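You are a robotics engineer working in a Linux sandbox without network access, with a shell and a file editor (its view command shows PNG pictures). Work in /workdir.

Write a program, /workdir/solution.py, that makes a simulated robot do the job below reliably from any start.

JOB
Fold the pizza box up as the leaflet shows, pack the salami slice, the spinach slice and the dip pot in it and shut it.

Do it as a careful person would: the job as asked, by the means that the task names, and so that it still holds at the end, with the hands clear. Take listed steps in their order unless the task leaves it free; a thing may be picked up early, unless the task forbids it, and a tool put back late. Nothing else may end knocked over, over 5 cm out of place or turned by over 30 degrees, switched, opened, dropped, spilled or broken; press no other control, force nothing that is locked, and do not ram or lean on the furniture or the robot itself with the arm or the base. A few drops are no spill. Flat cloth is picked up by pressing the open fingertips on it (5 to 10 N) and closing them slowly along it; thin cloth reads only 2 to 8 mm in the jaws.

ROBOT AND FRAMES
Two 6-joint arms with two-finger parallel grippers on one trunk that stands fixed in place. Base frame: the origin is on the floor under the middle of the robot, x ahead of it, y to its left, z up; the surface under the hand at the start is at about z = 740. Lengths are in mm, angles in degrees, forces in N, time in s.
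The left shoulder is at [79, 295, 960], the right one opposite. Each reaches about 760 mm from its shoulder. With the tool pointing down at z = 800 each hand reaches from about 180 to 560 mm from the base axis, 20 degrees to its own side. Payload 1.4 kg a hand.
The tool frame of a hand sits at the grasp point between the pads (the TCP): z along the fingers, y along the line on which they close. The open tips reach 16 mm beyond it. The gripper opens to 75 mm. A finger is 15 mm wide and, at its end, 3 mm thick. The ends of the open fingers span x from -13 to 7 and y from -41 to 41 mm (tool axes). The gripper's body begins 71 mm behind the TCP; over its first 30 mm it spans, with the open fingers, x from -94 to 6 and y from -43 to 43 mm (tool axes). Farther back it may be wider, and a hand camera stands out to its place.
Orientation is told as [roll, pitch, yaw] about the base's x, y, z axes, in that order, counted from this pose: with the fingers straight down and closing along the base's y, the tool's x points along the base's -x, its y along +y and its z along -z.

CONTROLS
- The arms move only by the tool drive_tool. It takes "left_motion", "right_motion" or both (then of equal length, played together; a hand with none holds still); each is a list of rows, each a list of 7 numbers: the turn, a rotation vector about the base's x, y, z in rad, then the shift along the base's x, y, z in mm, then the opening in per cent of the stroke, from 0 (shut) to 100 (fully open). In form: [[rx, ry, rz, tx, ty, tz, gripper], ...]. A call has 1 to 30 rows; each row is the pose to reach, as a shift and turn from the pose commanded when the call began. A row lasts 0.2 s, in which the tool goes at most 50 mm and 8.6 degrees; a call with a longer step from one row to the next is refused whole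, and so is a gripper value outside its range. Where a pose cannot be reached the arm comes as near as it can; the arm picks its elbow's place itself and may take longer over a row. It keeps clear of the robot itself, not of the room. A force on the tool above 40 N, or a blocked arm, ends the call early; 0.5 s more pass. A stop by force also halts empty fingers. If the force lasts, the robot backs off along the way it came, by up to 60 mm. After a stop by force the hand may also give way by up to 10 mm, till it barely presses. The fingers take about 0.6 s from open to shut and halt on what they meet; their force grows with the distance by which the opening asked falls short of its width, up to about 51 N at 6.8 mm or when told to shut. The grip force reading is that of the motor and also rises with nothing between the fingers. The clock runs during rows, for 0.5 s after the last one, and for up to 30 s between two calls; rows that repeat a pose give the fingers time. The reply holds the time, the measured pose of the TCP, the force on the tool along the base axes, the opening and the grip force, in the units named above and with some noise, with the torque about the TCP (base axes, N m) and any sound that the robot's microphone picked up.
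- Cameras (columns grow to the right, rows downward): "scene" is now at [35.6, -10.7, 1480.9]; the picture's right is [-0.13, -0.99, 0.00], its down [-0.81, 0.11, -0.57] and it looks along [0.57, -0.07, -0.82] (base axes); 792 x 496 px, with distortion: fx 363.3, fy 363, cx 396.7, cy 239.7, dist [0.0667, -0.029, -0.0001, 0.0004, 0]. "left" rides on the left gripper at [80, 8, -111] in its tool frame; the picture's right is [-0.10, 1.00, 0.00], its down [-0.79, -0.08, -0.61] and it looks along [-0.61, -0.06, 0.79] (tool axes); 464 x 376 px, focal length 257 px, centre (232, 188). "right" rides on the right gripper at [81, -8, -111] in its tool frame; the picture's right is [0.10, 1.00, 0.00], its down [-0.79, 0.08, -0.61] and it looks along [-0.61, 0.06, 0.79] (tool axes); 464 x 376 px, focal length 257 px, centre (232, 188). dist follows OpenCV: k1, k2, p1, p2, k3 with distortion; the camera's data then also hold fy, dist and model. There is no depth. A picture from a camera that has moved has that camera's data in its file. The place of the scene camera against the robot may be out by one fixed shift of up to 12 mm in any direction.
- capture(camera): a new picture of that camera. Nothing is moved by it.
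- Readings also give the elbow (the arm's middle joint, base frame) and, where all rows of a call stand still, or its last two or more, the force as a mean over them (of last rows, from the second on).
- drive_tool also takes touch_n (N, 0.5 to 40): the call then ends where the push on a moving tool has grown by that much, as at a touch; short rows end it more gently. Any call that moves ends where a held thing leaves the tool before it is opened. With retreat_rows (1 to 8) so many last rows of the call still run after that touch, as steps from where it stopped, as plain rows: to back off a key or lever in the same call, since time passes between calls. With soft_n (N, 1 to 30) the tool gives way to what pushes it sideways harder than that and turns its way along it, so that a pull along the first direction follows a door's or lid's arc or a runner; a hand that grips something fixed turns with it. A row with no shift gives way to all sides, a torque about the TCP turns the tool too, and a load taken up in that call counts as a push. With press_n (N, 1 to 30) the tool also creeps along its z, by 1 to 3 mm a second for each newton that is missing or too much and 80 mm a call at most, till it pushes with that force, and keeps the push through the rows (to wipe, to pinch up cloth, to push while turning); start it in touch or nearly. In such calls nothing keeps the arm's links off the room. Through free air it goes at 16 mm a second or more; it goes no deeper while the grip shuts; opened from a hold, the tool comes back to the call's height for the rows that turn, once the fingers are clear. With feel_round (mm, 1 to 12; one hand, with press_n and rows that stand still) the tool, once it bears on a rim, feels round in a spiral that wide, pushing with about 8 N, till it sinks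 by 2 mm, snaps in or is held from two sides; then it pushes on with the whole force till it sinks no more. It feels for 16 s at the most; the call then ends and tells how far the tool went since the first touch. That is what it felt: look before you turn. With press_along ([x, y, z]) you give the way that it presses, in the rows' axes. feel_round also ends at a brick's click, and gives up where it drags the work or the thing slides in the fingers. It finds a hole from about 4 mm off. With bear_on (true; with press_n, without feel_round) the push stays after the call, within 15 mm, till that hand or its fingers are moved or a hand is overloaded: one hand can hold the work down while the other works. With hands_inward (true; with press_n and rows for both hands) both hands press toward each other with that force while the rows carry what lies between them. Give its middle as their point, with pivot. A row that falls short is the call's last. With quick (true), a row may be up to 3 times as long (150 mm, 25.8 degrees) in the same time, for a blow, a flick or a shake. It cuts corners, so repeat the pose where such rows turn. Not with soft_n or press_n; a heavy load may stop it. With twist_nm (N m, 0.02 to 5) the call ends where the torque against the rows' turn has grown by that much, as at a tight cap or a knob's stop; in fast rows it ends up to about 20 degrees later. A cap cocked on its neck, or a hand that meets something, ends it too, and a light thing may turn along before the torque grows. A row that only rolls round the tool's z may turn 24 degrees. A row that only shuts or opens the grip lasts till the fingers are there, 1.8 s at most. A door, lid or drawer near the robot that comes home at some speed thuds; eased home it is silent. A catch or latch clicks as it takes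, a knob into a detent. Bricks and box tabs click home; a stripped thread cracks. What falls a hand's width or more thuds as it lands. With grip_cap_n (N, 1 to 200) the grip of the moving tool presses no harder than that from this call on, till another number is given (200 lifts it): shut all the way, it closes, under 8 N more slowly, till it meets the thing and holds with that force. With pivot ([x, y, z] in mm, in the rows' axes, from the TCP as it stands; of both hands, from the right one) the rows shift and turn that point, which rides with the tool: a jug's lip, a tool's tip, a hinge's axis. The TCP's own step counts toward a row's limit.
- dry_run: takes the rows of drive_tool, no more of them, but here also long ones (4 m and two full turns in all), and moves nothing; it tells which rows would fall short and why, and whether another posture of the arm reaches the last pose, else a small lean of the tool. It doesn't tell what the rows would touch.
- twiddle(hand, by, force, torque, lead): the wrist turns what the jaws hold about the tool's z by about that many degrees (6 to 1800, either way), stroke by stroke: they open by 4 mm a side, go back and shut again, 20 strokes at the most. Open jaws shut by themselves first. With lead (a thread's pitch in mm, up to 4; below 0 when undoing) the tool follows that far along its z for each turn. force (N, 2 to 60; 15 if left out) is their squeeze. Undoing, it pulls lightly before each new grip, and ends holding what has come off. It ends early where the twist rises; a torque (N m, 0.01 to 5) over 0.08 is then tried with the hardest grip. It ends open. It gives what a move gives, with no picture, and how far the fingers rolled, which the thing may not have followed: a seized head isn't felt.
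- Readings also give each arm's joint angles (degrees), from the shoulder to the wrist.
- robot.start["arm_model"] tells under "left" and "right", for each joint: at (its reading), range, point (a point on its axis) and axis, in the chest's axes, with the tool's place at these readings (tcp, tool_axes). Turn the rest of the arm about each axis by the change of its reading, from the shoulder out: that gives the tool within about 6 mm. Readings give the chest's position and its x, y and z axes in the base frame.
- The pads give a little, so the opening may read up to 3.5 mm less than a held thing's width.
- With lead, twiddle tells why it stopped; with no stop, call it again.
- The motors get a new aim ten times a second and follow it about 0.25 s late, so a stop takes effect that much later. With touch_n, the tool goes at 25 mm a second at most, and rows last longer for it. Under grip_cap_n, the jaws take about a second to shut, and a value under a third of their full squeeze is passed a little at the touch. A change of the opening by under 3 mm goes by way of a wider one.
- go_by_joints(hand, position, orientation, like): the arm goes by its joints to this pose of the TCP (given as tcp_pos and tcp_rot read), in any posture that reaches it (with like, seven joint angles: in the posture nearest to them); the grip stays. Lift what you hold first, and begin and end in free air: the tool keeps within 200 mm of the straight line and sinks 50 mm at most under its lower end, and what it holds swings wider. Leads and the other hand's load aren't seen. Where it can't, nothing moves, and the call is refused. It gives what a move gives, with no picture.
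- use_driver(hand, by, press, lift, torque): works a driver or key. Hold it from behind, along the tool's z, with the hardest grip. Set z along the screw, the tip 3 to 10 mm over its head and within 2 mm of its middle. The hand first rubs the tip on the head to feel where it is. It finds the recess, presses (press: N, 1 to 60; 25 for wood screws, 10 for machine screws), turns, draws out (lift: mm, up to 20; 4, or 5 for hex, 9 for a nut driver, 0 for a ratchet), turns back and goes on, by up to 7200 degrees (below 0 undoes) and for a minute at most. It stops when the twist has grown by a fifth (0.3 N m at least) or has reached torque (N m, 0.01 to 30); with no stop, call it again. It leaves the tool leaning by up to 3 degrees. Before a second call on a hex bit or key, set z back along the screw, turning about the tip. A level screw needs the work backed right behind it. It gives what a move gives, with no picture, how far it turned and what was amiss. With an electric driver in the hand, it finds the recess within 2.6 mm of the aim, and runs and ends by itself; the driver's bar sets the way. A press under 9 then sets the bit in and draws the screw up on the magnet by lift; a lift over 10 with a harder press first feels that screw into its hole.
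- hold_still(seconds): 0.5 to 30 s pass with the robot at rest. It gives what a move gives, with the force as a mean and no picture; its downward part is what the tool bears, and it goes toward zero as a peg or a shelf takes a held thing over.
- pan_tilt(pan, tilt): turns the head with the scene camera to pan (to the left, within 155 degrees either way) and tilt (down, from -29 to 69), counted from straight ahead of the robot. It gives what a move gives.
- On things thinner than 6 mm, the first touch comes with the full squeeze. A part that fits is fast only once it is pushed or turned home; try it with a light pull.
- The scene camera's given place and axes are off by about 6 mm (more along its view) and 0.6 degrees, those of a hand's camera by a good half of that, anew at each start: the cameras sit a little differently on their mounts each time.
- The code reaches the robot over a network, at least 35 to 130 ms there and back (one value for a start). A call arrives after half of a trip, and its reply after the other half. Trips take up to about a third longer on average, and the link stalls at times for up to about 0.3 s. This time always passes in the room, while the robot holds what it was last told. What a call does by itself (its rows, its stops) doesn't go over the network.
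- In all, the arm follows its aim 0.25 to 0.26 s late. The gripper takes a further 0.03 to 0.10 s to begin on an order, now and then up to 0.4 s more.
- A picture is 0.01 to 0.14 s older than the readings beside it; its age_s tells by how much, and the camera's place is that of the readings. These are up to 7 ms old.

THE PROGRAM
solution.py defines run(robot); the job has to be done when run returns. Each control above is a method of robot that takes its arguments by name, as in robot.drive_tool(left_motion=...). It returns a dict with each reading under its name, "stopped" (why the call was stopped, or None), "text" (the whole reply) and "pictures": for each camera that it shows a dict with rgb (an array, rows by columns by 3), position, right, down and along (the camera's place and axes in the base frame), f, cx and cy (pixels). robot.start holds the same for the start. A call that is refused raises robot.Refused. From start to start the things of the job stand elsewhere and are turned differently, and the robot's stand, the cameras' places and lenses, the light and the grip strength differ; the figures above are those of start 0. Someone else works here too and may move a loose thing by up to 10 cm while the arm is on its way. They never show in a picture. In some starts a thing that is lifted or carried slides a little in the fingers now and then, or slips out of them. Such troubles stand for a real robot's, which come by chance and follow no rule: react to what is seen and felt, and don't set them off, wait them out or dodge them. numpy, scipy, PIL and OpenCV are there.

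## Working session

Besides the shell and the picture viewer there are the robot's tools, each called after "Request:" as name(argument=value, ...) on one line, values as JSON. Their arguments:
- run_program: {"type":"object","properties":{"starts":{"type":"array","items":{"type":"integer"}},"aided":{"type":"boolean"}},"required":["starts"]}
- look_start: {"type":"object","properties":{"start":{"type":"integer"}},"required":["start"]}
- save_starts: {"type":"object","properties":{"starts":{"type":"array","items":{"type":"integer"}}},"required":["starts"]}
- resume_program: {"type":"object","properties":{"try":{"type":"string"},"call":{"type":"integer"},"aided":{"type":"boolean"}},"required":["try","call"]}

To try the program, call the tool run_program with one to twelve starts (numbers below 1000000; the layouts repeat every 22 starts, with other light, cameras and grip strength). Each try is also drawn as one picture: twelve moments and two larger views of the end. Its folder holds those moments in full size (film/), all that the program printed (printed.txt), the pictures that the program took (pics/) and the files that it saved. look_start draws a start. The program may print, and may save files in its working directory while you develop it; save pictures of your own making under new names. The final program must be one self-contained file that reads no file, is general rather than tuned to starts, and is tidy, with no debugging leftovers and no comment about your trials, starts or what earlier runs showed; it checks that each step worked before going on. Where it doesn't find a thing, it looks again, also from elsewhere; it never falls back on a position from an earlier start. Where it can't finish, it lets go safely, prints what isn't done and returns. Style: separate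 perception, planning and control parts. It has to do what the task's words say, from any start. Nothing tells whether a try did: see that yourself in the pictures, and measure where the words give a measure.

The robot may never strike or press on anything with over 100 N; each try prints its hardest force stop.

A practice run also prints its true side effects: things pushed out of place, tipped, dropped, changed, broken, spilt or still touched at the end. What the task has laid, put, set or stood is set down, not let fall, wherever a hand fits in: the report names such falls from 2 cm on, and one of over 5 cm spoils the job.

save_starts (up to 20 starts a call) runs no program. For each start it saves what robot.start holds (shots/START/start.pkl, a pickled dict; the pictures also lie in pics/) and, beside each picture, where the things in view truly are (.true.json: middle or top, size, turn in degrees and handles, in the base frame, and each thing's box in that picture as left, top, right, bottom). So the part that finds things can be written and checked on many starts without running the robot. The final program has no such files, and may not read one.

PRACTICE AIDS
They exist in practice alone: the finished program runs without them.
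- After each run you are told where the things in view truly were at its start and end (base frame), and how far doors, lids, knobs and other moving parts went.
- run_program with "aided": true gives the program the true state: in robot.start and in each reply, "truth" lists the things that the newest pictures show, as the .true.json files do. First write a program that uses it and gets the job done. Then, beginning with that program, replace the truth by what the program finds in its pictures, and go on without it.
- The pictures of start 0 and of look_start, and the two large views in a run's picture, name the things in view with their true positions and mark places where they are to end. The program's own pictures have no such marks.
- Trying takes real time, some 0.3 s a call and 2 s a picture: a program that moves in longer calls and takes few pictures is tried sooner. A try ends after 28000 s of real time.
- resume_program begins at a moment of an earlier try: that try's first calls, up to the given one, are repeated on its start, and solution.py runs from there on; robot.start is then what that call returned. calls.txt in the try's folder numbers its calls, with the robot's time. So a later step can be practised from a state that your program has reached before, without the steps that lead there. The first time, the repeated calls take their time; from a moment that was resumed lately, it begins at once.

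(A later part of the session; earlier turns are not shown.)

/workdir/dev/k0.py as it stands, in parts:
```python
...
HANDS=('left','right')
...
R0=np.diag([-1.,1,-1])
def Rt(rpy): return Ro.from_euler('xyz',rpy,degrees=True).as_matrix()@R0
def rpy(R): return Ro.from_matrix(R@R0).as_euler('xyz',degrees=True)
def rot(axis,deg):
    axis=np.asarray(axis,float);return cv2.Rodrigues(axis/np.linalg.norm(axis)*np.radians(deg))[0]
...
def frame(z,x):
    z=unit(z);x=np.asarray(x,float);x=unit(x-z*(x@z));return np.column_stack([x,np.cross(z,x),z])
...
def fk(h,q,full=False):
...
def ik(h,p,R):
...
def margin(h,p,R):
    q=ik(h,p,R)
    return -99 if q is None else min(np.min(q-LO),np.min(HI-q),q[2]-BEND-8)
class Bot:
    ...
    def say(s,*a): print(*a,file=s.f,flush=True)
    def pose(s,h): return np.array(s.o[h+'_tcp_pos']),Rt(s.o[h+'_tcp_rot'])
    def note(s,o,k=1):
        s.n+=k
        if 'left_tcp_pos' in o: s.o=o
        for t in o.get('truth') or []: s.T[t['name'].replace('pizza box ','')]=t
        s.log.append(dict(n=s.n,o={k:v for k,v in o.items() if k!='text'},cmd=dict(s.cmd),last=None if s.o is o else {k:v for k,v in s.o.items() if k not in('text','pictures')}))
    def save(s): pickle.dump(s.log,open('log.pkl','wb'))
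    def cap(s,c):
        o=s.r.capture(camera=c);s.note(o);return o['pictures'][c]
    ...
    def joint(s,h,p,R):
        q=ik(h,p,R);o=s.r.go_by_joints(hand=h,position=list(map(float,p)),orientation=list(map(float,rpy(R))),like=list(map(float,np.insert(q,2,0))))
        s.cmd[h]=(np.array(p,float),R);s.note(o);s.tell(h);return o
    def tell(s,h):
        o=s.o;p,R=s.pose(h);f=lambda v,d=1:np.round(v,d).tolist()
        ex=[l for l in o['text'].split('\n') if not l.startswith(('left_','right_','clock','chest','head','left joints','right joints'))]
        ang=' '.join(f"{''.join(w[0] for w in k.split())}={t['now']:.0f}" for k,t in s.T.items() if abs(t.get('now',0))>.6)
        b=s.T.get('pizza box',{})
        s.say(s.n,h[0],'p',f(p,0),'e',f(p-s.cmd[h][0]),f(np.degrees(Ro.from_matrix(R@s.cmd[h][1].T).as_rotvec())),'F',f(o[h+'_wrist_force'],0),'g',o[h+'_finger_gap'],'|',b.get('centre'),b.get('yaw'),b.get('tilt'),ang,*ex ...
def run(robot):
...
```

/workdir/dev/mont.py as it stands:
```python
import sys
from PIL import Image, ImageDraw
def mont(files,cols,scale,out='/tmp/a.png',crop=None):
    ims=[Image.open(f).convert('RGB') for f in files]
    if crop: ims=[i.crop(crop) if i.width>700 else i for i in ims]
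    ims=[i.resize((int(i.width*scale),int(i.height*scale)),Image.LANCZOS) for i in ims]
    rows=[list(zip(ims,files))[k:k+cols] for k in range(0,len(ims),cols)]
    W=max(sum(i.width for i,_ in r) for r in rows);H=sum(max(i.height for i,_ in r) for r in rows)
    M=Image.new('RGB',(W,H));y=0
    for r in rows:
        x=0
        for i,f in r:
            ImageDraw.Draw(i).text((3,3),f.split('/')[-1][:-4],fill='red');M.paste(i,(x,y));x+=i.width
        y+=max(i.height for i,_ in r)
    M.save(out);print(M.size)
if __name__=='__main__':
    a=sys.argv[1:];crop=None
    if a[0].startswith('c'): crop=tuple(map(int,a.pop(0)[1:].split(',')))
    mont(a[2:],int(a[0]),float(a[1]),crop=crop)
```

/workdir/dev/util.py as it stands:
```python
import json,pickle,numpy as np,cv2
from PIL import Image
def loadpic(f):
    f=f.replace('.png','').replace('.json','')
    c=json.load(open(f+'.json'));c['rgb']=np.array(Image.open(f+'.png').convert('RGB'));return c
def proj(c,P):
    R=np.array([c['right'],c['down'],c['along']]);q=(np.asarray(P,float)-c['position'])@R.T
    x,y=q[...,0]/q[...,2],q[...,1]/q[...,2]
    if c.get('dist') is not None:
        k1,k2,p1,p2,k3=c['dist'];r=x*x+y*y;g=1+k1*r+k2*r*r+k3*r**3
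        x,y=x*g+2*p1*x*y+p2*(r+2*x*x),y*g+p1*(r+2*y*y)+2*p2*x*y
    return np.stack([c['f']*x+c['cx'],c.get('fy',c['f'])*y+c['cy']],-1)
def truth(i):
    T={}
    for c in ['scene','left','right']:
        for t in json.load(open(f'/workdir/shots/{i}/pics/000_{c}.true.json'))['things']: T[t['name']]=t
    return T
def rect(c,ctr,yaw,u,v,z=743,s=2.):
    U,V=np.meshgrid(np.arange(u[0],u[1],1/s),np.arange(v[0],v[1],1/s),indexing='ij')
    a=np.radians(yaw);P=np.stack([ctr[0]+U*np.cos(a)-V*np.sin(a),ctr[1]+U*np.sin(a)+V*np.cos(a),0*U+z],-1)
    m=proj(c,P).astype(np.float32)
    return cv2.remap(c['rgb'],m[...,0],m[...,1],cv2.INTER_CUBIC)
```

View /tmp/a.png

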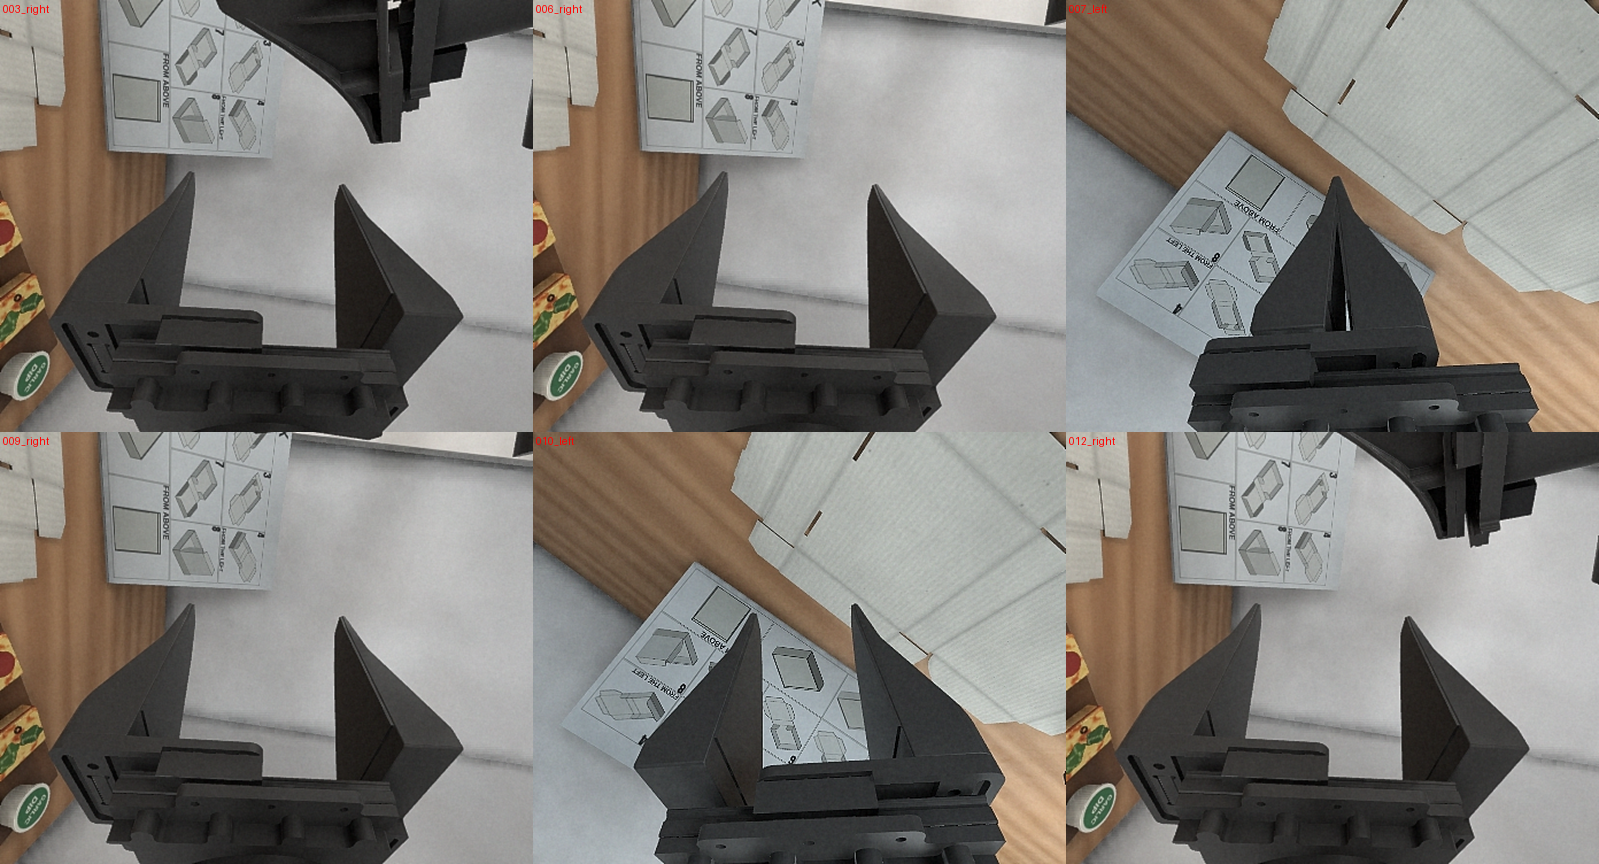

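```bash
cd /workdir/dev; python3 - <<'E'
from util import *
from collections import defaultdict
from scipy.optimize import least_squares
acc=defaultdict(list)
for i in range(22):
    T=truth(i);b=T['pizza box']
    # refine yaw using symmetric parts
    a=np.radians(b['yaw'])
    pts=[np.array(T[n][k][:2]) for n in T for k in('centre','pivot') if k in T[n] and n.replace('pizza box','').strip() in('','lid','back wall','front wall','wall top','inner wall','lid flap')]
    pts=np.array(pts);v=np.linalg.svd(pts-pts.mean(0))[2][0];v*=np.sign(v@[-np.sin(a),np.cos(a)]);R=np.array([[v[1],-v[0]],v])
    for n,t in T.items():
        if 'pivot' in t:
            acc[n].append(np.r_[R@(np.array(t['centre'][:2])-b['centre'][:2]),R@(np.array(t['pivot'][:2])-b['centre'][:2])])
for n,v in acc.items(): print(n,len(v),np.round(np.mean(v,0),1))
E
cat > fit0.py <<'E'
from util import *
from k0 import *
from scipy.ndimage import map_coordinates,gaussian_filter
from scipy.optimize import least_squares
HALF=[(0,-199.5),(33,-199.5),(33,-202),(68,-202),(68,-199.5),(86,-199.5),(89,-152.5),(89,-145.5),(93,-145.5),(94,-153.5),(128,-153.5),(139.5,-133),(139.5,-93.5),(141,-93.5),(141,93.5),(139.5,93.5),(139.5,128),(128,148.5),(94,148.5),(89,149),(100,154),(112,167),(121,181),(128,196),(128,308),(88,322),(88,329),(82,329),(71,369),(0,369)]
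OUT=np.array(HALF+[(-u,v) for u,v in HALF[::-1]],float)
def samples():
    P=[];N=[];I=[]
    for k,(a,b) in enumerate(zip(OUT,np.roll(OUT,-1,0))):
        L=np.linalg.norm(b-a)
        if L<12: continue
        t=(b-a)/L
        for s in np.arange(3,L-2.9,3.): P.append(a+t*s);N.append([t[1],-t[0]]);I.append(k)
    return np.array(P),np.array(N),np.array(I)
SP,SN,SI=samples()
def adj(c,x):
    R=np.array([c['right'],c['down'],c['along']]).T;R=Ro.from_rotvec(np.radians(x[:3])).as_matrix()@R
    d=dict(c);d.update(right=R[:,0],down=R[:,1],along=R[:,2],position=np.array(c['position'])+x[3:]);return d
def fit(c,ctr,yaw):
    im=c['rgb'].astype(np.float32);g=cv2.GaussianBlur(im,(0,0),.7)
    B=rot([0,0,1],yaw);P=np.c_[SP,np.zeros(len(SP))]@B.T+[ctr[0],ctr[1],743];N=np.c_[SN,np.zeros(len(SP))]@B.T
    P=P.copy();near=((c['position']-P)*N).sum(1)>0;P[near,2]=741.5
    x=np.zeros(6)
    for rad in [30,20,10,5,3,3]:
        cc=adj(c,x);p=proj(cc,P);t=proj(cc,P+np.cross([0,0,1],N))-p;t/=np.linalg.norm(t,axis=1)[:,None];n=np.c_[t[:,1],-t[:,0]];n*=np.sign(((proj(cc,P+N)-p)*n).sum(1))[:,None]
        s=np.arange(-rad-3,rad+3.1,.5);q=(p[:,None]+n[:,None]*s[None,:,None]).astype(np.float32)
        pr=cv2.remap(g,q[...,0]-.5,q[...,1]-.5,cv2.INTER_LINEAR,borderValue=(0,0,0))
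        bl=pr[...,2];red=(pr[...,0]-pr[...,2])/(pr.sum(-1)+1)
        sc=(bl[:,5:-7]-bl[:,7:-5])*((red[:,12:]-red[:,:-12])>.08)*(pr[:,:-12,2]>110)
        k=sc.argmax(1);ar=np.arange(len(k));ok=(sc.max(1)>6)&(k>0)&(k<sc.shape[1]-1)&((P-cc['position'])@cc['along']>30);k=np.clip(k,1,sc.shape[1]-2)
        a,b_,d=sc[ar,k-1],sc[ar,k],sc[ar,k+1];off=s[6:-6][k]+.5*np.clip((a-d)/(2*(a-2*b_+d)-1e-6),-.5,.5);m=p+n*off[:,None]
        f=lambda x:np.r_[((proj(adj(c,x),P[ok])-m[ok])*n[ok]).sum(1),x[:3]/5,x[3:]/15]
        r=least_squares(f,x,loss='cauchy',f_scale=max(rad/5,.5));x=r.x
    res=r.fun[:-6];mm=-res/((proj(adj(c,x),P[ok]+N[ok])-proj(adj(c,x),P[ok]))*n[ok]).sum(1)
    return x,ok,res,mm,near
if __name__=='__main__':
    import sys
    L=pickle.load(open(sys.argv[1]+'/log.pkl','rb'));b=[t for t in L[0]['o']['truth'] if t['name']=='pizza box'][0]
    out=[];E=[];ims=[]
    for e in L[13:]:
        for h,c in e['o'].get('pictures',{}).items():
            if h=='scene':continue
            x,ok,res,mm,near=fit(c,b['centre'],b['yaw']);o=e['last'] or e['o']
            p=np.array(o[h+'_tcp_pos']);R=Rt(o[h+'_tcp_rot']);D=Ro.from_rotvec(np.radians(x[:3])).as_matrix()
            tip=p+R[:,2]*16;dt=D@(tip-c['position'])+c['position']+x[3:]-tip
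            print(e['n'],h,ok.sum(),round(np.median(abs(res)),2),'rot',np.round(x[:3],1),'toolax',np.round(R.T@x[:3],1),'tip',np.round(dt,1),np.round(np.delete(o[h+'_joint angles'],2)).astype(int))
            out.append((h,np.delete(o[h+'_joint angles'],2),{k:v for k,v in c.items() if k!='rgb'},x,np.median(abs(res)),ok.sum()))
            if np.median(abs(res))<.6: E+=list(zip(SI[ok],mm,near[ok]));ims.append(rect(adj(c,x)|dict(cx=231.5,cy=187.5),b['centre'],b['yaw'],(-160,160),(-240,400),s=2.4))
    pickle.dump(out,open(sys.argv[1]+'/cal.pkl','wb'))
    E=np.array(E);print([(tuple(OUT[int(k)].astype(int).tolist()),round(float(np.median(E[E[:,0]==k,1])),1)) for k in np.unique(E[:,0])])
    A=np.array(ims,np.float32);A[A.max(-1)<85]=np.nan
    Image.fromarray(np.nan_to_num(np.nanmean(A,0)).astype(np.uint8)).save('/tmp/a.png')
E
python3 fit0.py ../runs/004_start2 2>&1 | grep -v -i warn
```

```text
pizza box right side 20 [ 1.162e+02 -0.000e+00  9.150e+01  1.000e-01]
pizza box back wall 22 [1.000e-01 1.214e+02 2.000e-01 9.660e+01]
pizza box left side 22 [-1.162e+02  1.000e-01 -9.140e+01  1.000e-01]
pizza box front wall 22 [  -0.  -121.3    0.   -96.5]
pizza box right back ear 21 [116.1 120.8 116.8  93.2]
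pizza box left front ear 21 [-116.1 -122.4 -116.8  -93.1]
pizza box left back ear 19 [-115.9  120.9 -116.7   93.4]
pizza box wall top 21 [  -0.  -149.1   -0.  -145.6]
pizza box right front ear 14 [ 116.1 -122.6  117.1  -93.3]
pizza box inner wall 18 [-0.000e+00 -1.765e+02 -1.000e-01 -1.523e+02]
pizza box left lid wing 11 [-106.3  240.8  -87.   237.6]
pizza box lid 19 [-1.000e-01  2.373e+02 -2.000e-01  1.456e+02]
pizza box right lid wing 4 [106.5 240.9  86.9 237.5]
  Image.fromarray(np.nan_to_num(np.nanmean(A,0)).astype(np.uint8)).save('/tmp/a.png')
15 left 139 0.11 rot [ 0.5 -1.7 -0.3] toolax [-1.6  0.8 -0.1] tip [-0.1 -3.3 -2.6] [ 54  41  90  50 119 -48]
17 left 180 0.12 rot [ 0.9 -2.5 -0.7] toolax [-1.9 -1.9  0.4] tip [ 3.1 -5.1 -7.7] [26 52 60 81 86  1]
19 left 175 0.13 rot [ 0.4 -2.2  0.1] toolax [-2.3 -0.3 -0. ] tip [ 0.7 -5.7 -1.7] [ 53  22 116  26 116 -20]
21 left 212 0.09 rot [ 1.4 -1.9 -0.3] toolax [-1.7 -1.3  1. ] tip [ 2.7 -3.6 -3.4] [ 7 32 89 59 65 -5]
23 left 174 0.24 rot [ 0.9 -2.1 -0.4] toolax [ 0.3 -2.1  0.9] tip [ 6.6  2.  -7.2] [12 30 92 56 74 45]
25 left 164 0.1 rot [ 1.8 -1.3  0.2] toolax [-1.  -1.7  1.1] tip [ 4.7 -3.3 -0.6] [ -7  25 123  18  49  27]
27 left 200 0.08 rot [ 1.5 -1.7  0.2] toolax [-1.7 -1.   1.1] tip [ 2.8 -2.8 -0.9] [  0  30 111  28  50  -9]
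29 left 169 0.1 rot [ 1.  -2.1  0.6] toolax [ 0.1 -2.4  0.4] tip [ 6.7 -1.9  3.6] [ 30   6 138   2  99  57]
31 left 146 0.14 rot [-0.  -2.7 -0.9] toolax [-0.2 -2.8 -0.3] tip [ 6.8 -1.1 -7.7] [ 38  57  59  80 111  36]
33 left 116 0.16 rot [ 0.4 -2.3 -1.1] toolax [ 0.3 -2.   1.4] tip [  3.7   1.7 -12. ] [11 60 59 81 69 41]
35 left 160 0.16 rot [ 1.2 -2.2 -0.3] toolax [-2.5 -0.2  0.7] tip [ 0.5 -5.5 -4. ] [ 23  40  82  63  71 -32]
37 left 124 0.12 rot [ 0.7 -2.3 -0.2] toolax [ 0.4 -2.3 -0.5] tip [ 9.4  0.5 -8.9] [28 57 56 82 98 56]
39 left 195 0.1 rot [ 1.2 -2.4 -0.3] toolax [-2.6 -0.1  0.8] tip [-0.4 -5.5 -4.1] [ 18  44  74  69  69 -42]
41 left 176 0.14 rot [ 0.8 -2.5 -0.2] toolax [-0.3 -2.6 -0.2] tip [ 7.9 -3.5 -3.3] [ 39  31  95  52 111  51]
43 left 126 0.16 rot [ 0.6 -1.5 -0.7] toolax [-1.   1.3  0.7] tip [-0.7 -6.6 -5.7] [ 40  36  90  54  90 -79]
45 left 152 0.13 rot [ 0.7 -2.2  0. ] toolax [-2.3  0.  -0.1] tip [ 0.4 -5.1 -3.2] [ 45  35  97  40 110 -30]
49 right 158 0.08 rot [-2.5  1.2 -0.7] toolax [ 2.5 -1.1  0.4] tip [  0.6 -10.4  -2.7] [46 40 88 31 88 92]
51 right 148 0.11 rot [-2.3  1.8 -0.8] toolax [ 2.6 -0.6  1.4] tip [ 0.3 -7.9  0.2] [34 39 90 32 69 78]
53 right 179 0.11 rot [-2.   1.8 -0.8] toolax [2.7 0.5 0.8] tip [ -1.2 -11.1  -5.2] [ 39  33 114  -4  82  62]
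55 right 180 0.08 rot [-2.1  1.4 -0.5] toolax [ 2.5 -0.2 -0.1] tip [ -0.9 -11.1  -8. ] [ 46  26 127 -14  95  78]
57 right 162 0.13 rot [-2.2  1.9 -0.8] toolax [2.6 0.8 1.3] tip [-1.4 -9.4  1.8] [37 47 78 40 75 54]
59 right 206 0.11 rot [-2.1  1.6 -0.3] toolax [-0.3  2.6  0.4] tip [  2.2 -17.7  -5.2] [ 50  31  96  24  86 -13]
61 right 248 0.14 rot [-2.6  1.8 -0.3] toolax [-2.5  1.8  0.4] tip [  6.7 -19.3  -4.6] [ 53  21 110  20  87 -59]
63 right 165 0.1 rot [-1.9  2.  -0.5] toolax [1.6 1.8 1.4] tip [ -0.2 -11.1  -4.2] [34 43 88 20 64 29]
65 right 223 0.14 rot [-1.6  1.4  0.1] toolax [ 0.3  2.1 -0.2] tip [  3.4 -18.4  -8.7] [ 51  23 114   6  93  12]
67 right 203 0.11 rot [-1.9  1.3  0.3] toolax [-0.3  2.3 -0.6] tip [  5.3 -19.3  -5.8] [ 57  30 102  19 100  -1]
69 right 134 0.31 rot [-7.8  0.7 -7.3] toolax [3.3 6.8 7.6] tip [-32.2 -72.7  31.6] [ 47  70  26  69  71 -33]
71 right 146 0.16 rot [-1.8  2.3 -0.6] toolax [2. 1. 2.] tip [-0.3 -8.9 -2.3] [27 46 93 17 53 44]
73 right 129 0.13 rot [-1.7  0.8 -0.7] toolax [ 1.3 -0.7  1.3] tip [-3.1 -5.7  1.9] [34 63 48 68 63 81]
75 right 181 0.1 rot [-2.   2.  -0.7] toolax [1.6 1.4 2. ] tip [-0.3 -9.8 -1.1] [32 52 68 44 55 26]
77 right 180 0.16 rot [-2.7  1.7 -0.4] toolax [-2.3  2.2  0.3] tip [  5.8 -19.4  -6.9] [ 54  39  95  11  88 -52]
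79 right 235 0.19 rot [-2.5  1.1 -0.2] toolax [-1.2  2.3 -0.5] tip [  5.2 -18.3  -2.9] [ 63  43  76  41 105 -32]
[((0, -199), -0.0), ((33, -202), 0.3), ((68, -199), 0.1), ((86, -199), -0.1), ((94, -153), -0.1), ((128, -153), 0.5), ((139, -133), -0.4), ((141, -93), 0.0), ((139, 93), -0.5), ((139, 128), 0.3), ((128, 148), 0.0), ((89, 149), -1.1), ((100, 154), -0.4), ((112, 167), -0.5), ((121, 181), -0.3), ((128, 196), 0.3), ((128, 308), -1.0), ((82, 329), -0.4), ((71, 369), 0.1), ((0, 369), 5.0), ((-128, 308), 0.4), ((-128, 196), 0.1), ((-121, 181), -0.1), ((-112, 167), -0.3), ((-100, 154), -1.8), ((-94, 148), -0.3), ((-128, 148), 0.3), ((-139, 128), -0.3), ((-141, 93), 0.0), ((-139, -93), -0.3), ((-139, -133), 0.3), ((-128, -153), -0.3), ((-89, -152), -0.0), ((-86, -199), -0.0), ((-68, -202), 0.3), ((-33, -199), -0.0)]
```

```bash
cd /workdir/dev; cat > cal0.py <<'E'
from fit0 import *
import sys
D=pickle.load(open(sys.argv[1]+'/cal.pkl','rb'))
def grav(h,q):
    p,R,P,A=fk(h,q,True)
    ms=[(1.4,(P[1]+P[2])/2,1),(1.0,(P[2]+P[3])/2,2),(.47,(P[3]+P[4])/2,3),(.4,P[4]+R[:,2]*20,4),(.7,P[4]+R[:,2]*75,5)]
    return np.array([sum(np.cross(c-P[j],[0,0,-9.81e-3*m])@A[j] for m,c,l in ms if l>=j) for j in range(6)])
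np.set_printoptions(suppress=True,linewidth=200)
for h in HANDS:
    d=[e for e in D if e[0]==h and e[4]<.28]
    def f(y,w):
        r=[]
        for _,q,c,x,_,_ in d:
            p0,R0_=fk(h,q);Rc=np.array([c['right'],c['down'],c['along']]).T
            mp=R0_.T@(c['position']-p0)+y[6:9];mR=Ro.from_rotvec(np.radians(y[9:12])).as_matrix()@R0_.T@Rc
            dq=y[:6].copy();dq[1:5]+=y[12:16]*grav(h,q)[1:5]
            p,R=fk(h,q+dq);t=adj(c,x);Rtrue=np.array([t['right'],t['down'],t['along']]).T@mR.T
            r.append(np.r_[t['position']-Rtrue@mp-p,np.degrees(Ro.from_matrix(Rtrue@R.T).as_rotvec())*3])
        return np.r_[np.ravel(r),y*w]
    for name,wg in(('nograv',1e3),('grav',.5)):
        w=np.r_[[.3]*6,[.2]*3,[1.]*3,[wg]*4]
        r=least_squares(f,np.zeros(16),args=(w,));e=r.fun[:-16].reshape(-1,6)
        print(h,name,np.round(r.x,2),'rms',np.round(e.std(0)/[1,1,1,3,3,3],2))
E
python3 cal0.py ../runs/004_start2
```

```text
left nograv [ 0.54 -0.7   1.5  -2.16  1.68  0.37 -3.73 -3.03  2.99  0.08 -0.15  0.28  0.    0.   -0.   -0.  ] rms [1.03 1.98 1.72 0.46 0.28 0.21]
left grav [ 0.56 -1.86  0.98 -2.02  1.67  0.36 -3.58 -2.8   3.22  0.05 -0.19  0.24  0.12  0.09  0.39 -0.29] rms [0.97 1.99 1.2  0.46 0.31 0.21]
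right nograv [-1.36  0.55 -1.33  3.6   0.18 -0.88  5.16  0.28  1.23 -0.26 -0.21 -0.05 -0.   -0.    0.    0.  ] rms [1.77 2.43 1.07 0.45 0.33 0.26]
right grav [-1.42 -0.73 -0.58  3.19 -0.01 -0.92  5.11  0.15  4.39 -0.18 -0.22 -0.04  0.07 -0.13  1.39  1.07] rms [1.8  1.88 1.19 0.49 0.34 0.25]
```

View /tmp/a.png

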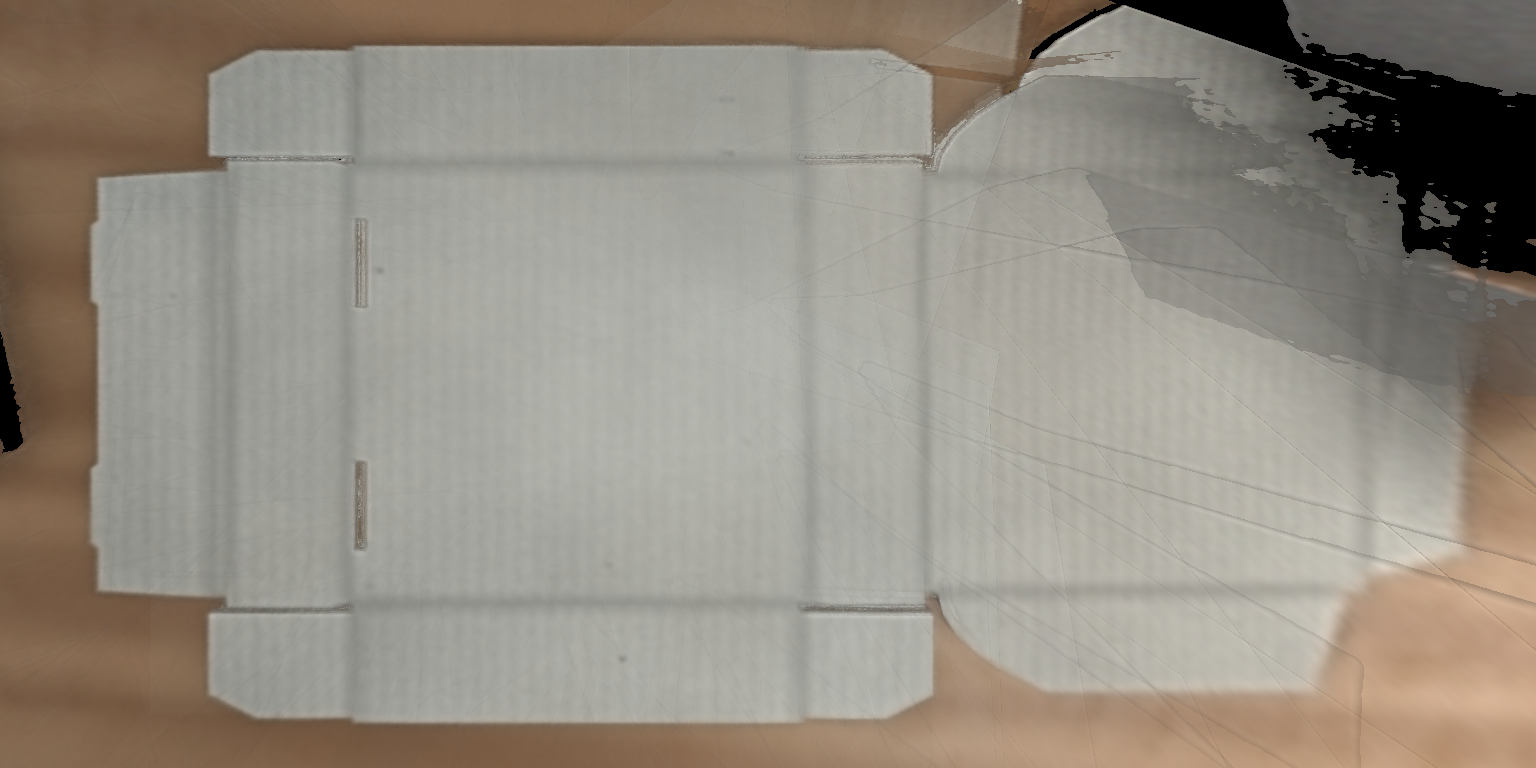

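```bash
cd /workdir/dev; cat > k1.py <<'E'
OFF={'left':np.array([0.54,-0.7,1.5,-2.16,1.68,0.37]),'right':np.array([-1.36,0.55,-1.33,3.6,0.18,-0.88])}
class W:
    """box-frame tip control"""
    def __init__(s,b):
        s.b=b;s.upd()
        s.cur={h:s.tip(h) for h in HANDS}
    def upd(s):
        t=s.b.T['pizza box'];s.B=rot([0,0,1],t['yaw']);s.c=np.array([*t['centre'][:2],740.])
    def tip(s,h):
        p,R=fk(h,ik(h,*s.b.pose(h))+OFF[h]);return s.B.T@(p+16*R[:,2]-s.c),s.B.T@R
    def conv(s,h,p,R):
        R=s.B@R;p=s.B@np.array(p,float)+s.c-16*R[:,2];q=ik(h,p,R)
        assert q is not None,(h,p)
        return fk(h,q-OFF[h])
    def go(s,**kw):
        for h in HANDS:
            if h in kw:
                way=[]
                for p,R,*g in kw[h]:
                    p=s.cur[h][0] if p is None else p;R=s.cur[h][1] if R is None else R;s.cur[h]=(p,R);way.append((*s.conv(h,p,R),*g))
                kw[h]=way
        hs=[h for h in HANDS if h in kw];o=s.b.go(**kw)
        for h in hs: s.b.say('     ',h[0],'cmd',np.round(s.cur[h][0]).tolist(),'tip',np.round(s.tip(h)[0],1).tolist())
        return o
    def L(s,p,R=None,*g,**kw): return s.go(left=[(p,R,*g)],**kw)
    def R(s,p,R=None,*g,**kw): return s.go(right=[(p,R,*g)],**kw)
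    def J(s,h,p,R): s.cur[h]=(p,R);return s.b.joint(h,*s.conv(h,p,R))
def sd(a): return np.sin(np.radians(a))
def cd(a): return np.cos(np.radians(a))
E
python3 - <<'E'
s=open('k0.py').read()
s=s.replace("'p',f(p,0),'e',f(p-s.cmd[h][0]),","'e',")
open('k0.py','w').write(s)
E
cat > e2.py <<'E'
def main(b):
    w=W(b)
    Rl=frame([-.3,0,-1],[0,1,0]);Rr=frame([.6,0,-1],[-1,0,0])
    w.go(left=[([160,0,120],Rl,0)],right=[([-20,0,120],Rr,0)])
    w.R([-20,0,20]);w.R([-20,0,8],v=10)
    for z in (3,0,-5,-10,-15): w.R([-20,0,z],v=5)
    b.note(b.r.hold_still(seconds=2));b.tell('right')
    w.L([155,0,20])
    for z in (5,2,0): w.L([155,0,z],v=5)
    for u in (145,140,135,130): w.L([u,0,0],v=5)
    b.cap('left');b.cap('right')
    for a in range(10,101,10): w.L([91.5+38*cd(a),0,38*sd(a)],v=5)
    b.cap('left');b.cap('scene')
    w.L([150,0,45],v=10)
    b.note(b.r.hold_still(seconds=5));b.tell('right')
    for u in (70,55,40):
        w.L([150,0,25]);w.L([100,0,25],v=8);w.L([u,0,25],v=8);b.cap('left');w.L([150,0,45],v=10)
        b.note(b.r.hold_still(seconds=10));b.tell('right')
E
cat k0.py k1.py e2.py > ../solution.py
```

```text
(no output)
```

Request:
run_program(starts=[2], aided=true)

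```text
start 2: the program crashed; ended at 0 s after 0 calls; force stops 0; side effects: none; picture: runs/005_start2/film.png
truly, at the start (base frame, mm): pizza box middle [393.0, 113.0, 741.0], turned 47.0 degrees; salami slice middle [577.0, -106.0, 760.0], turned -117.0 degrees; pizza box inside top [391.0, 114.0, 743.0], turned 47.0 degrees; spinach slice middle [655.0, -151.0, 760.0], turned -123.0 degrees; dip pot middle [734.0, -191.0, 762.0], turned -110.0 degrees; pizza box left front ear middle [402.0, -56.0, 741.0], turned to -0.0 degrees (shut 90.0, open 0.0); pizza box left back ear middle [225.0, 111.0, 741.0], turned to 0.0 degrees (shut 90.0, open 0.0); pizza box left side middle [313.0, 28.0, 741.0], turned to 0.0 degrees (shut 90.0, open 0.0); pizza box back wall middle [304.0, 196.0, 741.0], turned to -0.0 degrees (shut 90.0, open 0.0); pizza box left lid wing middle [144.0, 200.0, 741.0], turned to 0.0 degrees (shut 90.0, open 0.0); pizza box inner wall middle [521.0, -8.0, 741.0], turned to 0.0 degrees (shut 90.0, open 0.0); pizza box wall top middle [501.0, 10.0, 741.0], turned to -0.0 degrees (shut 90.0, open 0.0); pizza box front wall middle [481.0, 30.0, 741.0], turned to -0.0 degrees (shut 90.0, open 0.0); pizza box lid middle [220.0, 275.0, 741.0], turned to 0.0 degrees (shut 90.0, open 0.0); pizza box right back ear middle [384.0, 280.0, 741.0], turned to 0.0 degrees (shut 90.0, open 0.0); pizza box right side middle [472.0, 197.0, 741.0], turned to 0.0 degrees (shut 90.0, open 0.0)
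truly, at the end (base frame, mm): pizza box middle [393.0, 113.0, 741.0], turned 47.0 degrees; salami slice middle [577.0, -106.0, 760.0], turned -117.0 degrees; pizza box inside top [391.0, 114.0, 743.0], turned 47.0 degrees; spinach slice middle [655.0, -151.0, 760.0], turned -123.0 degrees; dip pot middle [734.0, -191.0, 762.0], turned -110.0 degrees; pizza box left front ear middle [402.0, -56.0, 741.0], turned to -0.0 degrees (shut 90.0, open 0.0); pizza box left back ear middle [225.0, 111.0, 741.0], turned to 0.0 degrees (shut 90.0, open 0.0); pizza box left side middle [313.0, 28.0, 741.0], turned to 0.0 degrees (shut 90.0, open 0.0); pizza box back wall middle [304.0, 196.0, 741.0], turned to -0.0 degrees (shut 90.0, open 0.0); pizza box left lid wing middle [144.0, 200.0, 741.0], turned to 0.0 degrees (shut 90.0, open 0.0); pizza box inner wall middle [521.0, -8.0, 741.0], turned to 0.0 degrees (shut 90.0, open 0.0); pizza box wall top middle [501.0, 10.0, 741.0], turned to -0.0 degrees (shut 90.0, open 0.0); pizza box front wall middle [481.0, 30.0, 741.0], turned to -0.0 degrees (shut 90.0, open 0.0); pizza box lid middle [220.0, 275.0, 741.0], turned to 0.0 degrees (shut 90.0, open 0.0); pizza box right back ear middle [384.0, 280.0, 741.0], turned to 0.0 degrees (shut 90.0, open 0.0); pizza box right side middle [472.0, 197.0, 741.0], turned to 0.0 degrees (shut 90.0, open 0.0)
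truly, parts that move: pizza box left front ear turns from 90 (shut) to 0 (open) degrees: -0 at the start, -0 to -0 on the way, -0 at the end; pizza box left back ear turns from 90 (shut) to 0 (open) degrees: 0 at the start, 0 to 0 on the way, 0 at the end; pizza box left side turns from 90 (shut) to 0 (open) degrees: 0 at the start, 0 to 0 on the way, 0 at the end; pizza box back wall turns from 90 (shut) to 0 (open) degrees: -0 at the start, -0 to -0 on the way, -0 at the end; pizza box left lid wing turns from 90 (shut) to 0 (open) degrees: 0 at the start, 0 to 0 on the way, 0 at the end; pizza box inner wall turns from 90 (shut) to 0 (open) degrees: 0 at the start, 0 to 0 on the way, 0 at the end; pizza box wall top turns from 90 (shut) to 0 (open) degrees: -0 at the start, -0 to -0 on the way, -0 at the end; pizza box front wall turns from 90 (shut) to 0 (open) degrees: -0 at the start, -0 to -0 on the way, -0 at the end
Traceback (most recent call last):
  File "solution.py", line 96, in run
    try: main(b)
         ~~~~^^^
  File "solution.py", line 130, in main
    w.go(left=[([160,0,120],Rl,0)],right=[([-20,0,120],Rr,0)])
    ~~~~^^^^^^^^^^^^^^^^^^^^^^^^^^^^^^^^^^^^^^^^^^^^^^^^^^^^^^
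  File "solution.py", line 117, in go
    p=s.cur[h][0] if p is None else p;R=s.cur[h][1] if R is None else R;s.cur[h]=(p,R);way.append((*s.conv(h,p,R),*g))
                                                                                                    ~~~~~~^^^^^^^
  File "solution.py", line 110, in conv
    assert q is not None,(h,p)
           ^^^^^^^^^^^^^
AssertionError: ('left', array([505.2552702 , 233.3790393 , 875.32522056]))
```

```bash
cd /workdir; R=$(ls -d runs/* | tail -1); sed 's/\.0//g; s/, /,/g' $R/log.txt | perl -0pe 's/\n      [lr] cmd/ cmd/g'; python3 dev/mont.py 3 1 $(ls $R/pics/*.png | grep -v 000_ | grep -v scene)
```

```text
bash: perl: command not found
Traceback (most recent call last):
  File "/workdir/dev/mont.py", line 19, in <module>
    mont(a[2:],int(a[0]),float(a[1]),crop=crop)
    ~~~~^^^^^^^^^^^^^^^^^^^^^^^^^^^^^^^^^^^^^^^
  File "/workdir/dev/mont.py", line 8, in mont
    W=max(sum(i.width for i,_ in r) for r in rows);H=sum(max(i.height for i,_ in r) for r in rows)
ValueError: max() iterable argument is empty
```

```bash
cd /workdir/dev; cat > mock.py <<'E'
"""offline kinematic check: python3 mock.py START | python3 mock.py RUNDIR CALL"""
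import sys,os,runpy,pickle,numpy as np
sys.path.insert(0,'/workdir/dev')
from k0 import *
from util import truth
class Mock:
    class Refused(Exception): pass
    def __init__(s,st):
        s.start=st;s.o=dict(st)
    def out(s):
        s.o=dict(s.o,text='',stopped=None);return s.o
    def drive_tool(s,**k):
        for h in HANDS:
            if h+'_motion' in k:
                r=k[h+'_motion'][-1];s.o=dict(s.o)
                s.o[h+'_tcp_pos']=list(np.array(s.o[h+'_tcp_pos'])+r[3:6]);s.o[h+'_tcp_rot']=list(rpy(Ro.from_rotvec(r[:3]).as_matrix()@Rt(s.o[h+'_tcp_rot'])));s.o[h+'_finger_gap']=r[6]*.75
        return s.out()
    def go_by_joints(s,hand,position,orientation,like=None):
        s.o=dict(s.o);s.o[hand+'_tcp_pos']=position;s.o[hand+'_tcp_rot']=orientation
        if margin(hand,position,Rt(orientation))<0: print('JOINT UNREACHABLE',hand,np.round(like))
        return s.out()
    def capture(s,camera): return dict(s.out(),pictures={camera:None})
    def __getattr__(s,n): return lambda **k:s.out()
if len(sys.argv)==2:
    i=int(sys.argv[1]);st=pickle.load(open(f'/workdir/shots/{i}/start.pkl','rb'));st['truth']=list(truth(i).values())
else:
    import glob
    L=pickle.load(open(glob.glob(f'/workdir/runs/{int(sys.argv[1]):03d}_*')[0]+'/log.pkl','rb'));e=[e for e in L if e['n']==int(sys.argv[2])][0];st=dict(e['last'] or e['o'],text='')
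os.chdir('/tmp')
try: runpy.run_path('/workdir/solution.py')['run'](Mock(st))
finally:
    L=open('/tmp/log.txt').read().split('\n')
    for k,l in enumerate(L):
        if 'UNREACH' in l: print(l[:200],'@',L[k+1][:4],L[k+2][:50])
print('mock done')
E
cat > lg <<'E'
#!/usr/bin/env python3
import sys,glob,re
R=sorted(glob.glob('/workdir/runs/*'))[-1] if len(sys.argv)<2 or sys.argv[1]=='-' else glob.glob(f'/workdir/runs/{int(sys.argv[1]):03d}_*')[0]
s=open(R+'/log.txt').read()
s=re.sub(r'\.0\b','',s).replace(', ',',').replace('-0,','0,').replace('-0]','0]');s=re.sub(r'\n      [lr] cmd',' cmd',s)
last=None
for l in s.split('\n'):
    m=re.search(r'\| \[[^\]]*\] \S+ \S+',l)
    if m:
        if m.group(0)==last: l=l.replace(last,'|')
        last=m.group(0)
    print(l)
E
chmod +x lg
python3 -c "
from k0 import *
for hgt in (0,50,100,200):
  print('h',hgt)
  for r in range(150,751,50):
    out=[]
    for roll in (0,90):
      ok=[t for t in range(-60,91,2) if (lambda R:margin('left',np.array([60+r,300,740+hgt])-16*R[:,2],R)>1)(rot([0,1,0],-t)@R0@rot([0,0,1],roll))]
      out.append((min(ok),max(ok)) if ok else None)
    print(r,out,end=';')
  print()
"
```

```text
h 0
150 [(-60, 20), (-60, 90)];200 [(-58, 30), (-60, 22)];250 [(-48, 42), (-50, 34)];300 [(-38, 54), (-42, 48)];350 [(-28, 60), (-34, 54)];400 [(-18, 64), (-26, 60)];450 [(-8, 70), (-16, 66)];500 [(4, 76), (-6, 72)];550 [(14, 82), (6, 78)];600 [(26, 88), (16, 86)];650 [(38, 90), (28, 90)];700 [(50, 90), (42, 90)];750 [(70, 90), (64, 84)];
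h 50
150 [(-60, 28), (-60, 90)];200 [(-54, 36), (-54, 28)];250 [(-44, 44), (-46, 36)];300 [(-34, 56), (-38, 50)];350 [(-26, 66), (-30, 60)];400 [(-16, 70), (-22, 64)];450 [(-6, 74), (-14, 70)];500 [(4, 80), (-4, 76)];550 [(16, 84), (6, 82)];600 [(26, 90), (18, 88)];650 [(38, 90), (28, 90)];700 [(50, 90), (42, 90)];750 [(66, 90), (60, 90)];
h 100
150 [(-58, 44), (-56, 90)];200 [(-48, 46), (-46, 38)];250 [(-38, 52), (-38, 44)];300 [(-28, 60), (-32, 52)];350 [(-20, 72), (-24, 66)];400 [(-12, 76), (-18, 70)];450 [(-4, 80), (-10, 74)];500 [(8, 84), (-2, 80)];550 [(18, 88), (8, 84)];600 [(28, 90), (20, 90)];650 [(40, 90), (30, 90)];700 [(52, 90), (44, 90)];750 [(66, 90), (58, 90)];
h 200
150 [(-26, 54), (-20, 90)];200 [(-22, 66), (-20, 66)];250 [(-18, 74), (-18, 64)];300 [(-12, 76), (-14, 68)];350 [(-6, 84), (-10, 78)];400 [(0, 90), (-4, 84)];450 [(8, 90), (2, 86)];500 [(16, 90), (8, 90)];550 [(26, 90), (16, 90)];600 [(36, 90), (26, 90)];650 [(46, 90), (38, 90)];700 [(58, 90), (48, 90)];750 [(72, 90), (64, 90)];
```

```bash
cd /workdir/dev; sed -i 's/Rl=frame(\[-.3,0,-1\],\[0,1,0\])/Rl=frame([-.15,-.25,-1],[0,1,0])/' e2.py; cat k0.py k1.py e2.py > ../solution.py; python3 mock.py 2
```

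```text
mock done
```

Request:
run_program(starts=[2], aided=true)

```text
start 2: the program ran to its end; ended at 92 s after 51 calls; force stops 0; side effects: pizza box is still touched; picture: runs/006_start2/film.png
truly, at the start (base frame, mm): pizza box middle [393.0, 113.0, 741.0], turned 47.0 degrees; salami slice middle [577.0, -106.0, 760.0], turned -117.0 degrees; pizza box inside top [391.0, 114.0, 743.0], turned 47.0 degrees; spinach slice middle [655.0, -151.0, 760.0], turned -123.0 degrees; dip pot middle [734.0, -191.0, 762.0], turned -110.0 degrees; pizza box left front ear middle [402.0, -56.0, 741.0], turned to -0.0 degrees (shut 90.0, open 0.0); pizza box left back ear middle [225.0, 111.0, 741.0], turned to 0.0 degrees (shut 90.0, open 0.0); pizza box left side middle [313.0, 28.0, 741.0], turned to 0.0 degrees (shut 90.0, open 0.0); pizza box back wall middle [304.0, 196.0, 741.0], turned to -0.0 degrees (shut 90.0, open 0.0); pizza box left lid wing middle [144.0, 200.0, 741.0], turned to 0.0 degrees (shut 90.0, open 0.0); pizza box inner wall middle [521.0, -8.0, 741.0], turned to 0.0 degrees (shut 90.0, open 0.0); pizza box wall top middle [501.0, 10.0, 741.0], turned to -0.0 degrees (shut 90.0, open 0.0); pizza box front wall middle [481.0, 30.0, 741.0], turned to -0.0 degrees (shut 90.0, open 0.0); pizza box lid middle [220.0, 275.0, 741.0], turned to 0.0 degrees (shut 90.0, open 0.0); pizza box right back ear middle [384.0, 280.0, 741.0], turned to 0.0 degrees (shut 90.0, open 0.0); pizza box right side middle [472.0, 197.0, 741.0], turned to 0.0 degrees (shut 90.0, open 0.0)
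truly, at the end (base frame, mm): pizza box middle [399.0, 121.0, 741.0], turned 47.0 degrees; salami slice middle [577.0, -106.0, 760.0], turned -117.0 degrees; pizza box inside top [398.0, 122.0, 743.0], turned 47.0 degrees; spinach slice middle [655.0, -151.0, 760.0], turned -123.0 degrees; dip pot middle [734.0, -191.0, 762.0], turned -110.0 degrees; pizza box right side middle [478.0, 206.0, 742.0], turned to 0.6 degrees (shut 90.0, open 0.0); pizza box left side middle [320.0, 36.0, 742.0], turned to 0.0 degrees (shut 90.0, open 0.0); pizza box back wall middle [310.0, 204.0, 741.0], turned to 0.0 degrees (shut 90.0, open 0.0); pizza box front wall middle [488.0, 38.0, 741.0], turned to 0.0 degrees (shut 90.0, open 0.0); pizza box right back ear middle [390.0, 288.0, 742.0], turned to 0.0 degrees (shut 90.0, open 0.0); pizza box right front ear middle [568.0, 123.0, 742.0], turned to -0.0 degrees (shut 90.0, open 0.0); pizza box left back ear middle [232.0, 118.0, 742.0], turned to 0.0 degrees (shut 90.0, open 0.0); pizza box leaflet middle [605.0, 340.0, 873.0], turned -40.0 degrees; pizza box wall top middle [508.0, 19.0, 742.0], turned to -0.0 degrees (shut 90.0, open 0.0); pizza box left front ear middle [410.0, -47.0, 742.0], turned to -0.0 degrees (shut 90.0, open 0.0); pizza box inner wall middle [528.0, 1.0, 742.0], turned to -0.0 degrees (shut 90.0, open 0.0)
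truly, parts that move: pizza box left front ear turns from 90 (shut) to 0 (open) degrees: -0 at the start, -0 to -0 on the way, -0 at the end; pizza box left back ear turns from 90 (shut) to 0 (open) degrees: 0 at the start, 0 to 0 on the way, 0 at the end; pizza box left side turns from 90 (shut) to 0 (open) degrees: 0 at the start, 0 to 0 on the way, 0 at the end; pizza box back wall turns from 90 (shut) to 0 (open) degrees: -0 at the start, -0 to -0 on the way, 0 at the end; pizza box left lid wing turns from 90 (shut) to 0 (open) degrees: 0 at the start, 0 to 0 on the way, 0 at the end; pizza box inner wall turns from 90 (shut) to 0 (open) degrees: 0 at the start, 0 to 0 on the way, -0 at the end; pizza box wall top turns from 90 (shut) to 0 (open) degrees: -0 at the start, -0 to -0 on the way, -0 at the end; pizza box front wall turns from 90 (shut) to 0 (open) degrees: -0 at the start, -0 to -0 on the way, 0 at the end
```

```bash
cd /workdir; dev/lg; R=$(ls -d runs/* | tail -1); python3 dev/mont.py 3 1 $(ls $R/pics/*.png | grep -v 000_ | grep -v scene)
```

```text
1 l e [0.3,-0.2,0] F [7,0,0] g 0 | [393,113,741] 47 0 
1 r e [-0.1,0.1,-0.4] F [-3,-5,-1] g 0 |  cmd [160,0,120] tip [158.4,0.6,121.3] cmd [-20,0,120] tip [-23.4,-0.5,122.6]
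2 r e [0.2,-0.1,-0.2] F [-3,-2,2] g 0 |  cmd [-20,0,20] tip [-20.6,-0.5,24.5]
3 r e [-0.1,0,0] F [0,-1,2] g 0 |  cmd [-20,0,8] tip [-21.4,1.2,11.7]
4 r e [0.3,-0.2,0] F [-2,-2,5] g 0 |  cmd [-20,0,3] tip [-19.1,1,11.6]
5 r e [0.4,-0.3,0.1] F [-2,-4,7] g 0 | [394,114,741] 47 0  cmd [-20,0,0] tip [-18.2,1.7,11.4]
6 r e [0.9,-0.6,0] F [-4,-4,9] g 0 | [395,116,741] 47 0  cmd [-20,0,-5] tip [-14.8,1.8,11.1]
7 r e [1.4,-1.1,0] F [-4,-6,8] g 0 | [396,118,741] 47 0  cmd [-20,0,-10] tip [-12.1,2.5,10.9]
8 r e [2.1,-1.5,-0.1] F [-4,-6,10] g 0 | [398,120,741] 47 0  cmd [-20,0,-15] tip [-8.3,0.8,10.8]
9 r e [2.1,-1.5,0] F [-2,-3,9] g 0 | 
10 l e [0.2,-0.5,-0.2] F [-5,1,2] g 0 |  cmd [155,0,20] tip [155.3,0.2,24.9]
11 l e [0.2,-0.4,-0.1] F [-1,1,1] g 0 |  cmd [155,0,5] tip [155.4,-0.1,7]
12 l e [0.2,-0.4,-0.1] F [0,1,0] g 0 |  cmd [155,0,2] tip [155.9,-0.4,4.7]
13 l e [0.2,-0.3,-0.1] F [-1,0,0] g 0 |  cmd [155,0,0] tip [155.9,-0.2,2]
14 l e [0.2,-0.8,0] F [3,1,1] g 0 |  cmd [145,0,0] tip [151,0,0.2]
15 l e [0.8,-1.4,0.2] F [3,2,0] g 0 |  cmd [140,0,0] tip [150.8,0,0.2]
16 l e [1.6,-2.3,0.4] F [4,3,1] g 0 |  cmd [135,0,0] tip [150.6,-0.2,0.5]
17 l e [2.3,-2.9,0.4] F [3,2,0] g 0 |  cmd [130,0,0] tip [150.2,0,0.3]
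20 l e [2.3,-2.9,0.4] F [5,3,-1] g 0 | rs=2 cmd [129,0,7] tip [149.8,0.4,2.1]
21 l e [1,-1.2,-0.2] F [3,-1,-1] g 0 |  cmd [127,0,13] tip [135.7,-0.6,10.3]
22 l e [0.6,0,0] F [6,1,-2] g 0 |  cmd [124,0,19] tip [126.8,1.7,17.1]
23 l e [0.5,-0.1,0] F [1,1,0] g 0 |  cmd [121,0,24] tip [122.5,1.7,22.1]
24 l e [0.5,-0.2,0] F [1,0,-1] g 0 |  cmd [116,0,29] tip [118.3,1.1,27.6]
25 l e [0.4,0,0] F [2,0,-1] g 0 |  cmd [110,0,33] tip [112.7,1.6,30.6]
26 l e [0.3,0.1,0] F [2,0,-1] g 0 |  cmd [104,0,36] tip [106.2,2.6,33.3]
27 l e [0.2,0.2,0.1] F [3,0,0] g 0 |  cmd [98,0,37] tip [100.2,1.9,35.2]
28 l e [0.2,0.3,-0.1] F [-4,1,1] g 0 |  cmd [92,0,38] tip [92.4,2.4,36.1]
29 l e [0.1,0.5,-0.1] F [2,0,-2] g 0 |  cmd [85,0,37] tip [86.1,1.6,35.2]
32 l e [0.2,-0.3,0] F [-3,0,0] g 0 |  cmd [150,0,45] tip [149.3,1.2,46.2]
33 r e [2.2,-1.7,0] F [-2,-4,8] g 0 | 
34 l e [0.3,-0.4,0] F [-3,0,1] g 0 |  cmd [150,0,25] tip [150.1,-1,28.3]
35 l e [-0.3,0.3,-0.1] F [0,0,0] g 0 |  cmd [100,0,25] tip [99.2,0.6,21.9]
36 l e [-0.3,0.2,0] F [2,0,0] g 0 |  cmd [70,0,25] tip [69.4,0.8,23.6]
38 l e [0.4,-0.2,0] F [-3,0,0] g 0 | [399,120,741] 47 0  cmd [150,0,45] tip [150.2,0.1,47.5]
39 r e [2.2,-1.7,0] F [-3,-3,8] g 0 | 
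40 l e [0.4,-0.2,0] F [-1,1,1] g 0 |  cmd [150,0,25] tip [150.5,-0.3,27.3]
41 l e [-0.2,0.3,0] F [3,0,0] g 0 | [399,121,741] 47 0  cmd [100,0,25] tip [99.1,1.2,22.2]
42 l e [-0.1,-0.3,0.2] F [1,2,0] g 0 |  cmd [55,0,25] tip [58.3,0.6,22.7]
44 l e [0.4,0,0] F [-5,0,0] g 0 |  cmd [150,0,45] tip [148.2,0.8,46.7]
45 r e [2.3,-1.7,0] F [-2,-3,9] g 0 | 
46 l e [0.4,0,0] F [0,-1,0] g 0 |  cmd [150,0,25] tip [150.1,0,27.5]
47 l e [-0.2,0.4,-0.2] F [1,0,-1] g 0 |  cmd [100,0,25] tip [100,0.3,22.3]
48 l e [1.5,-2.4,0.8] F [5,5,0] g 0 |  cmd [40,0,25] tip [61.6,-1,24.2]
50 l e [0.4,0,0] F [2,0,0] g 0 |  cmd [150,0,45] tip [148.6,-0.4,47.6]
51 r e [2.4,-1.8,0] F [-3,-2,9] g 0 | 

(1392, 752)
```

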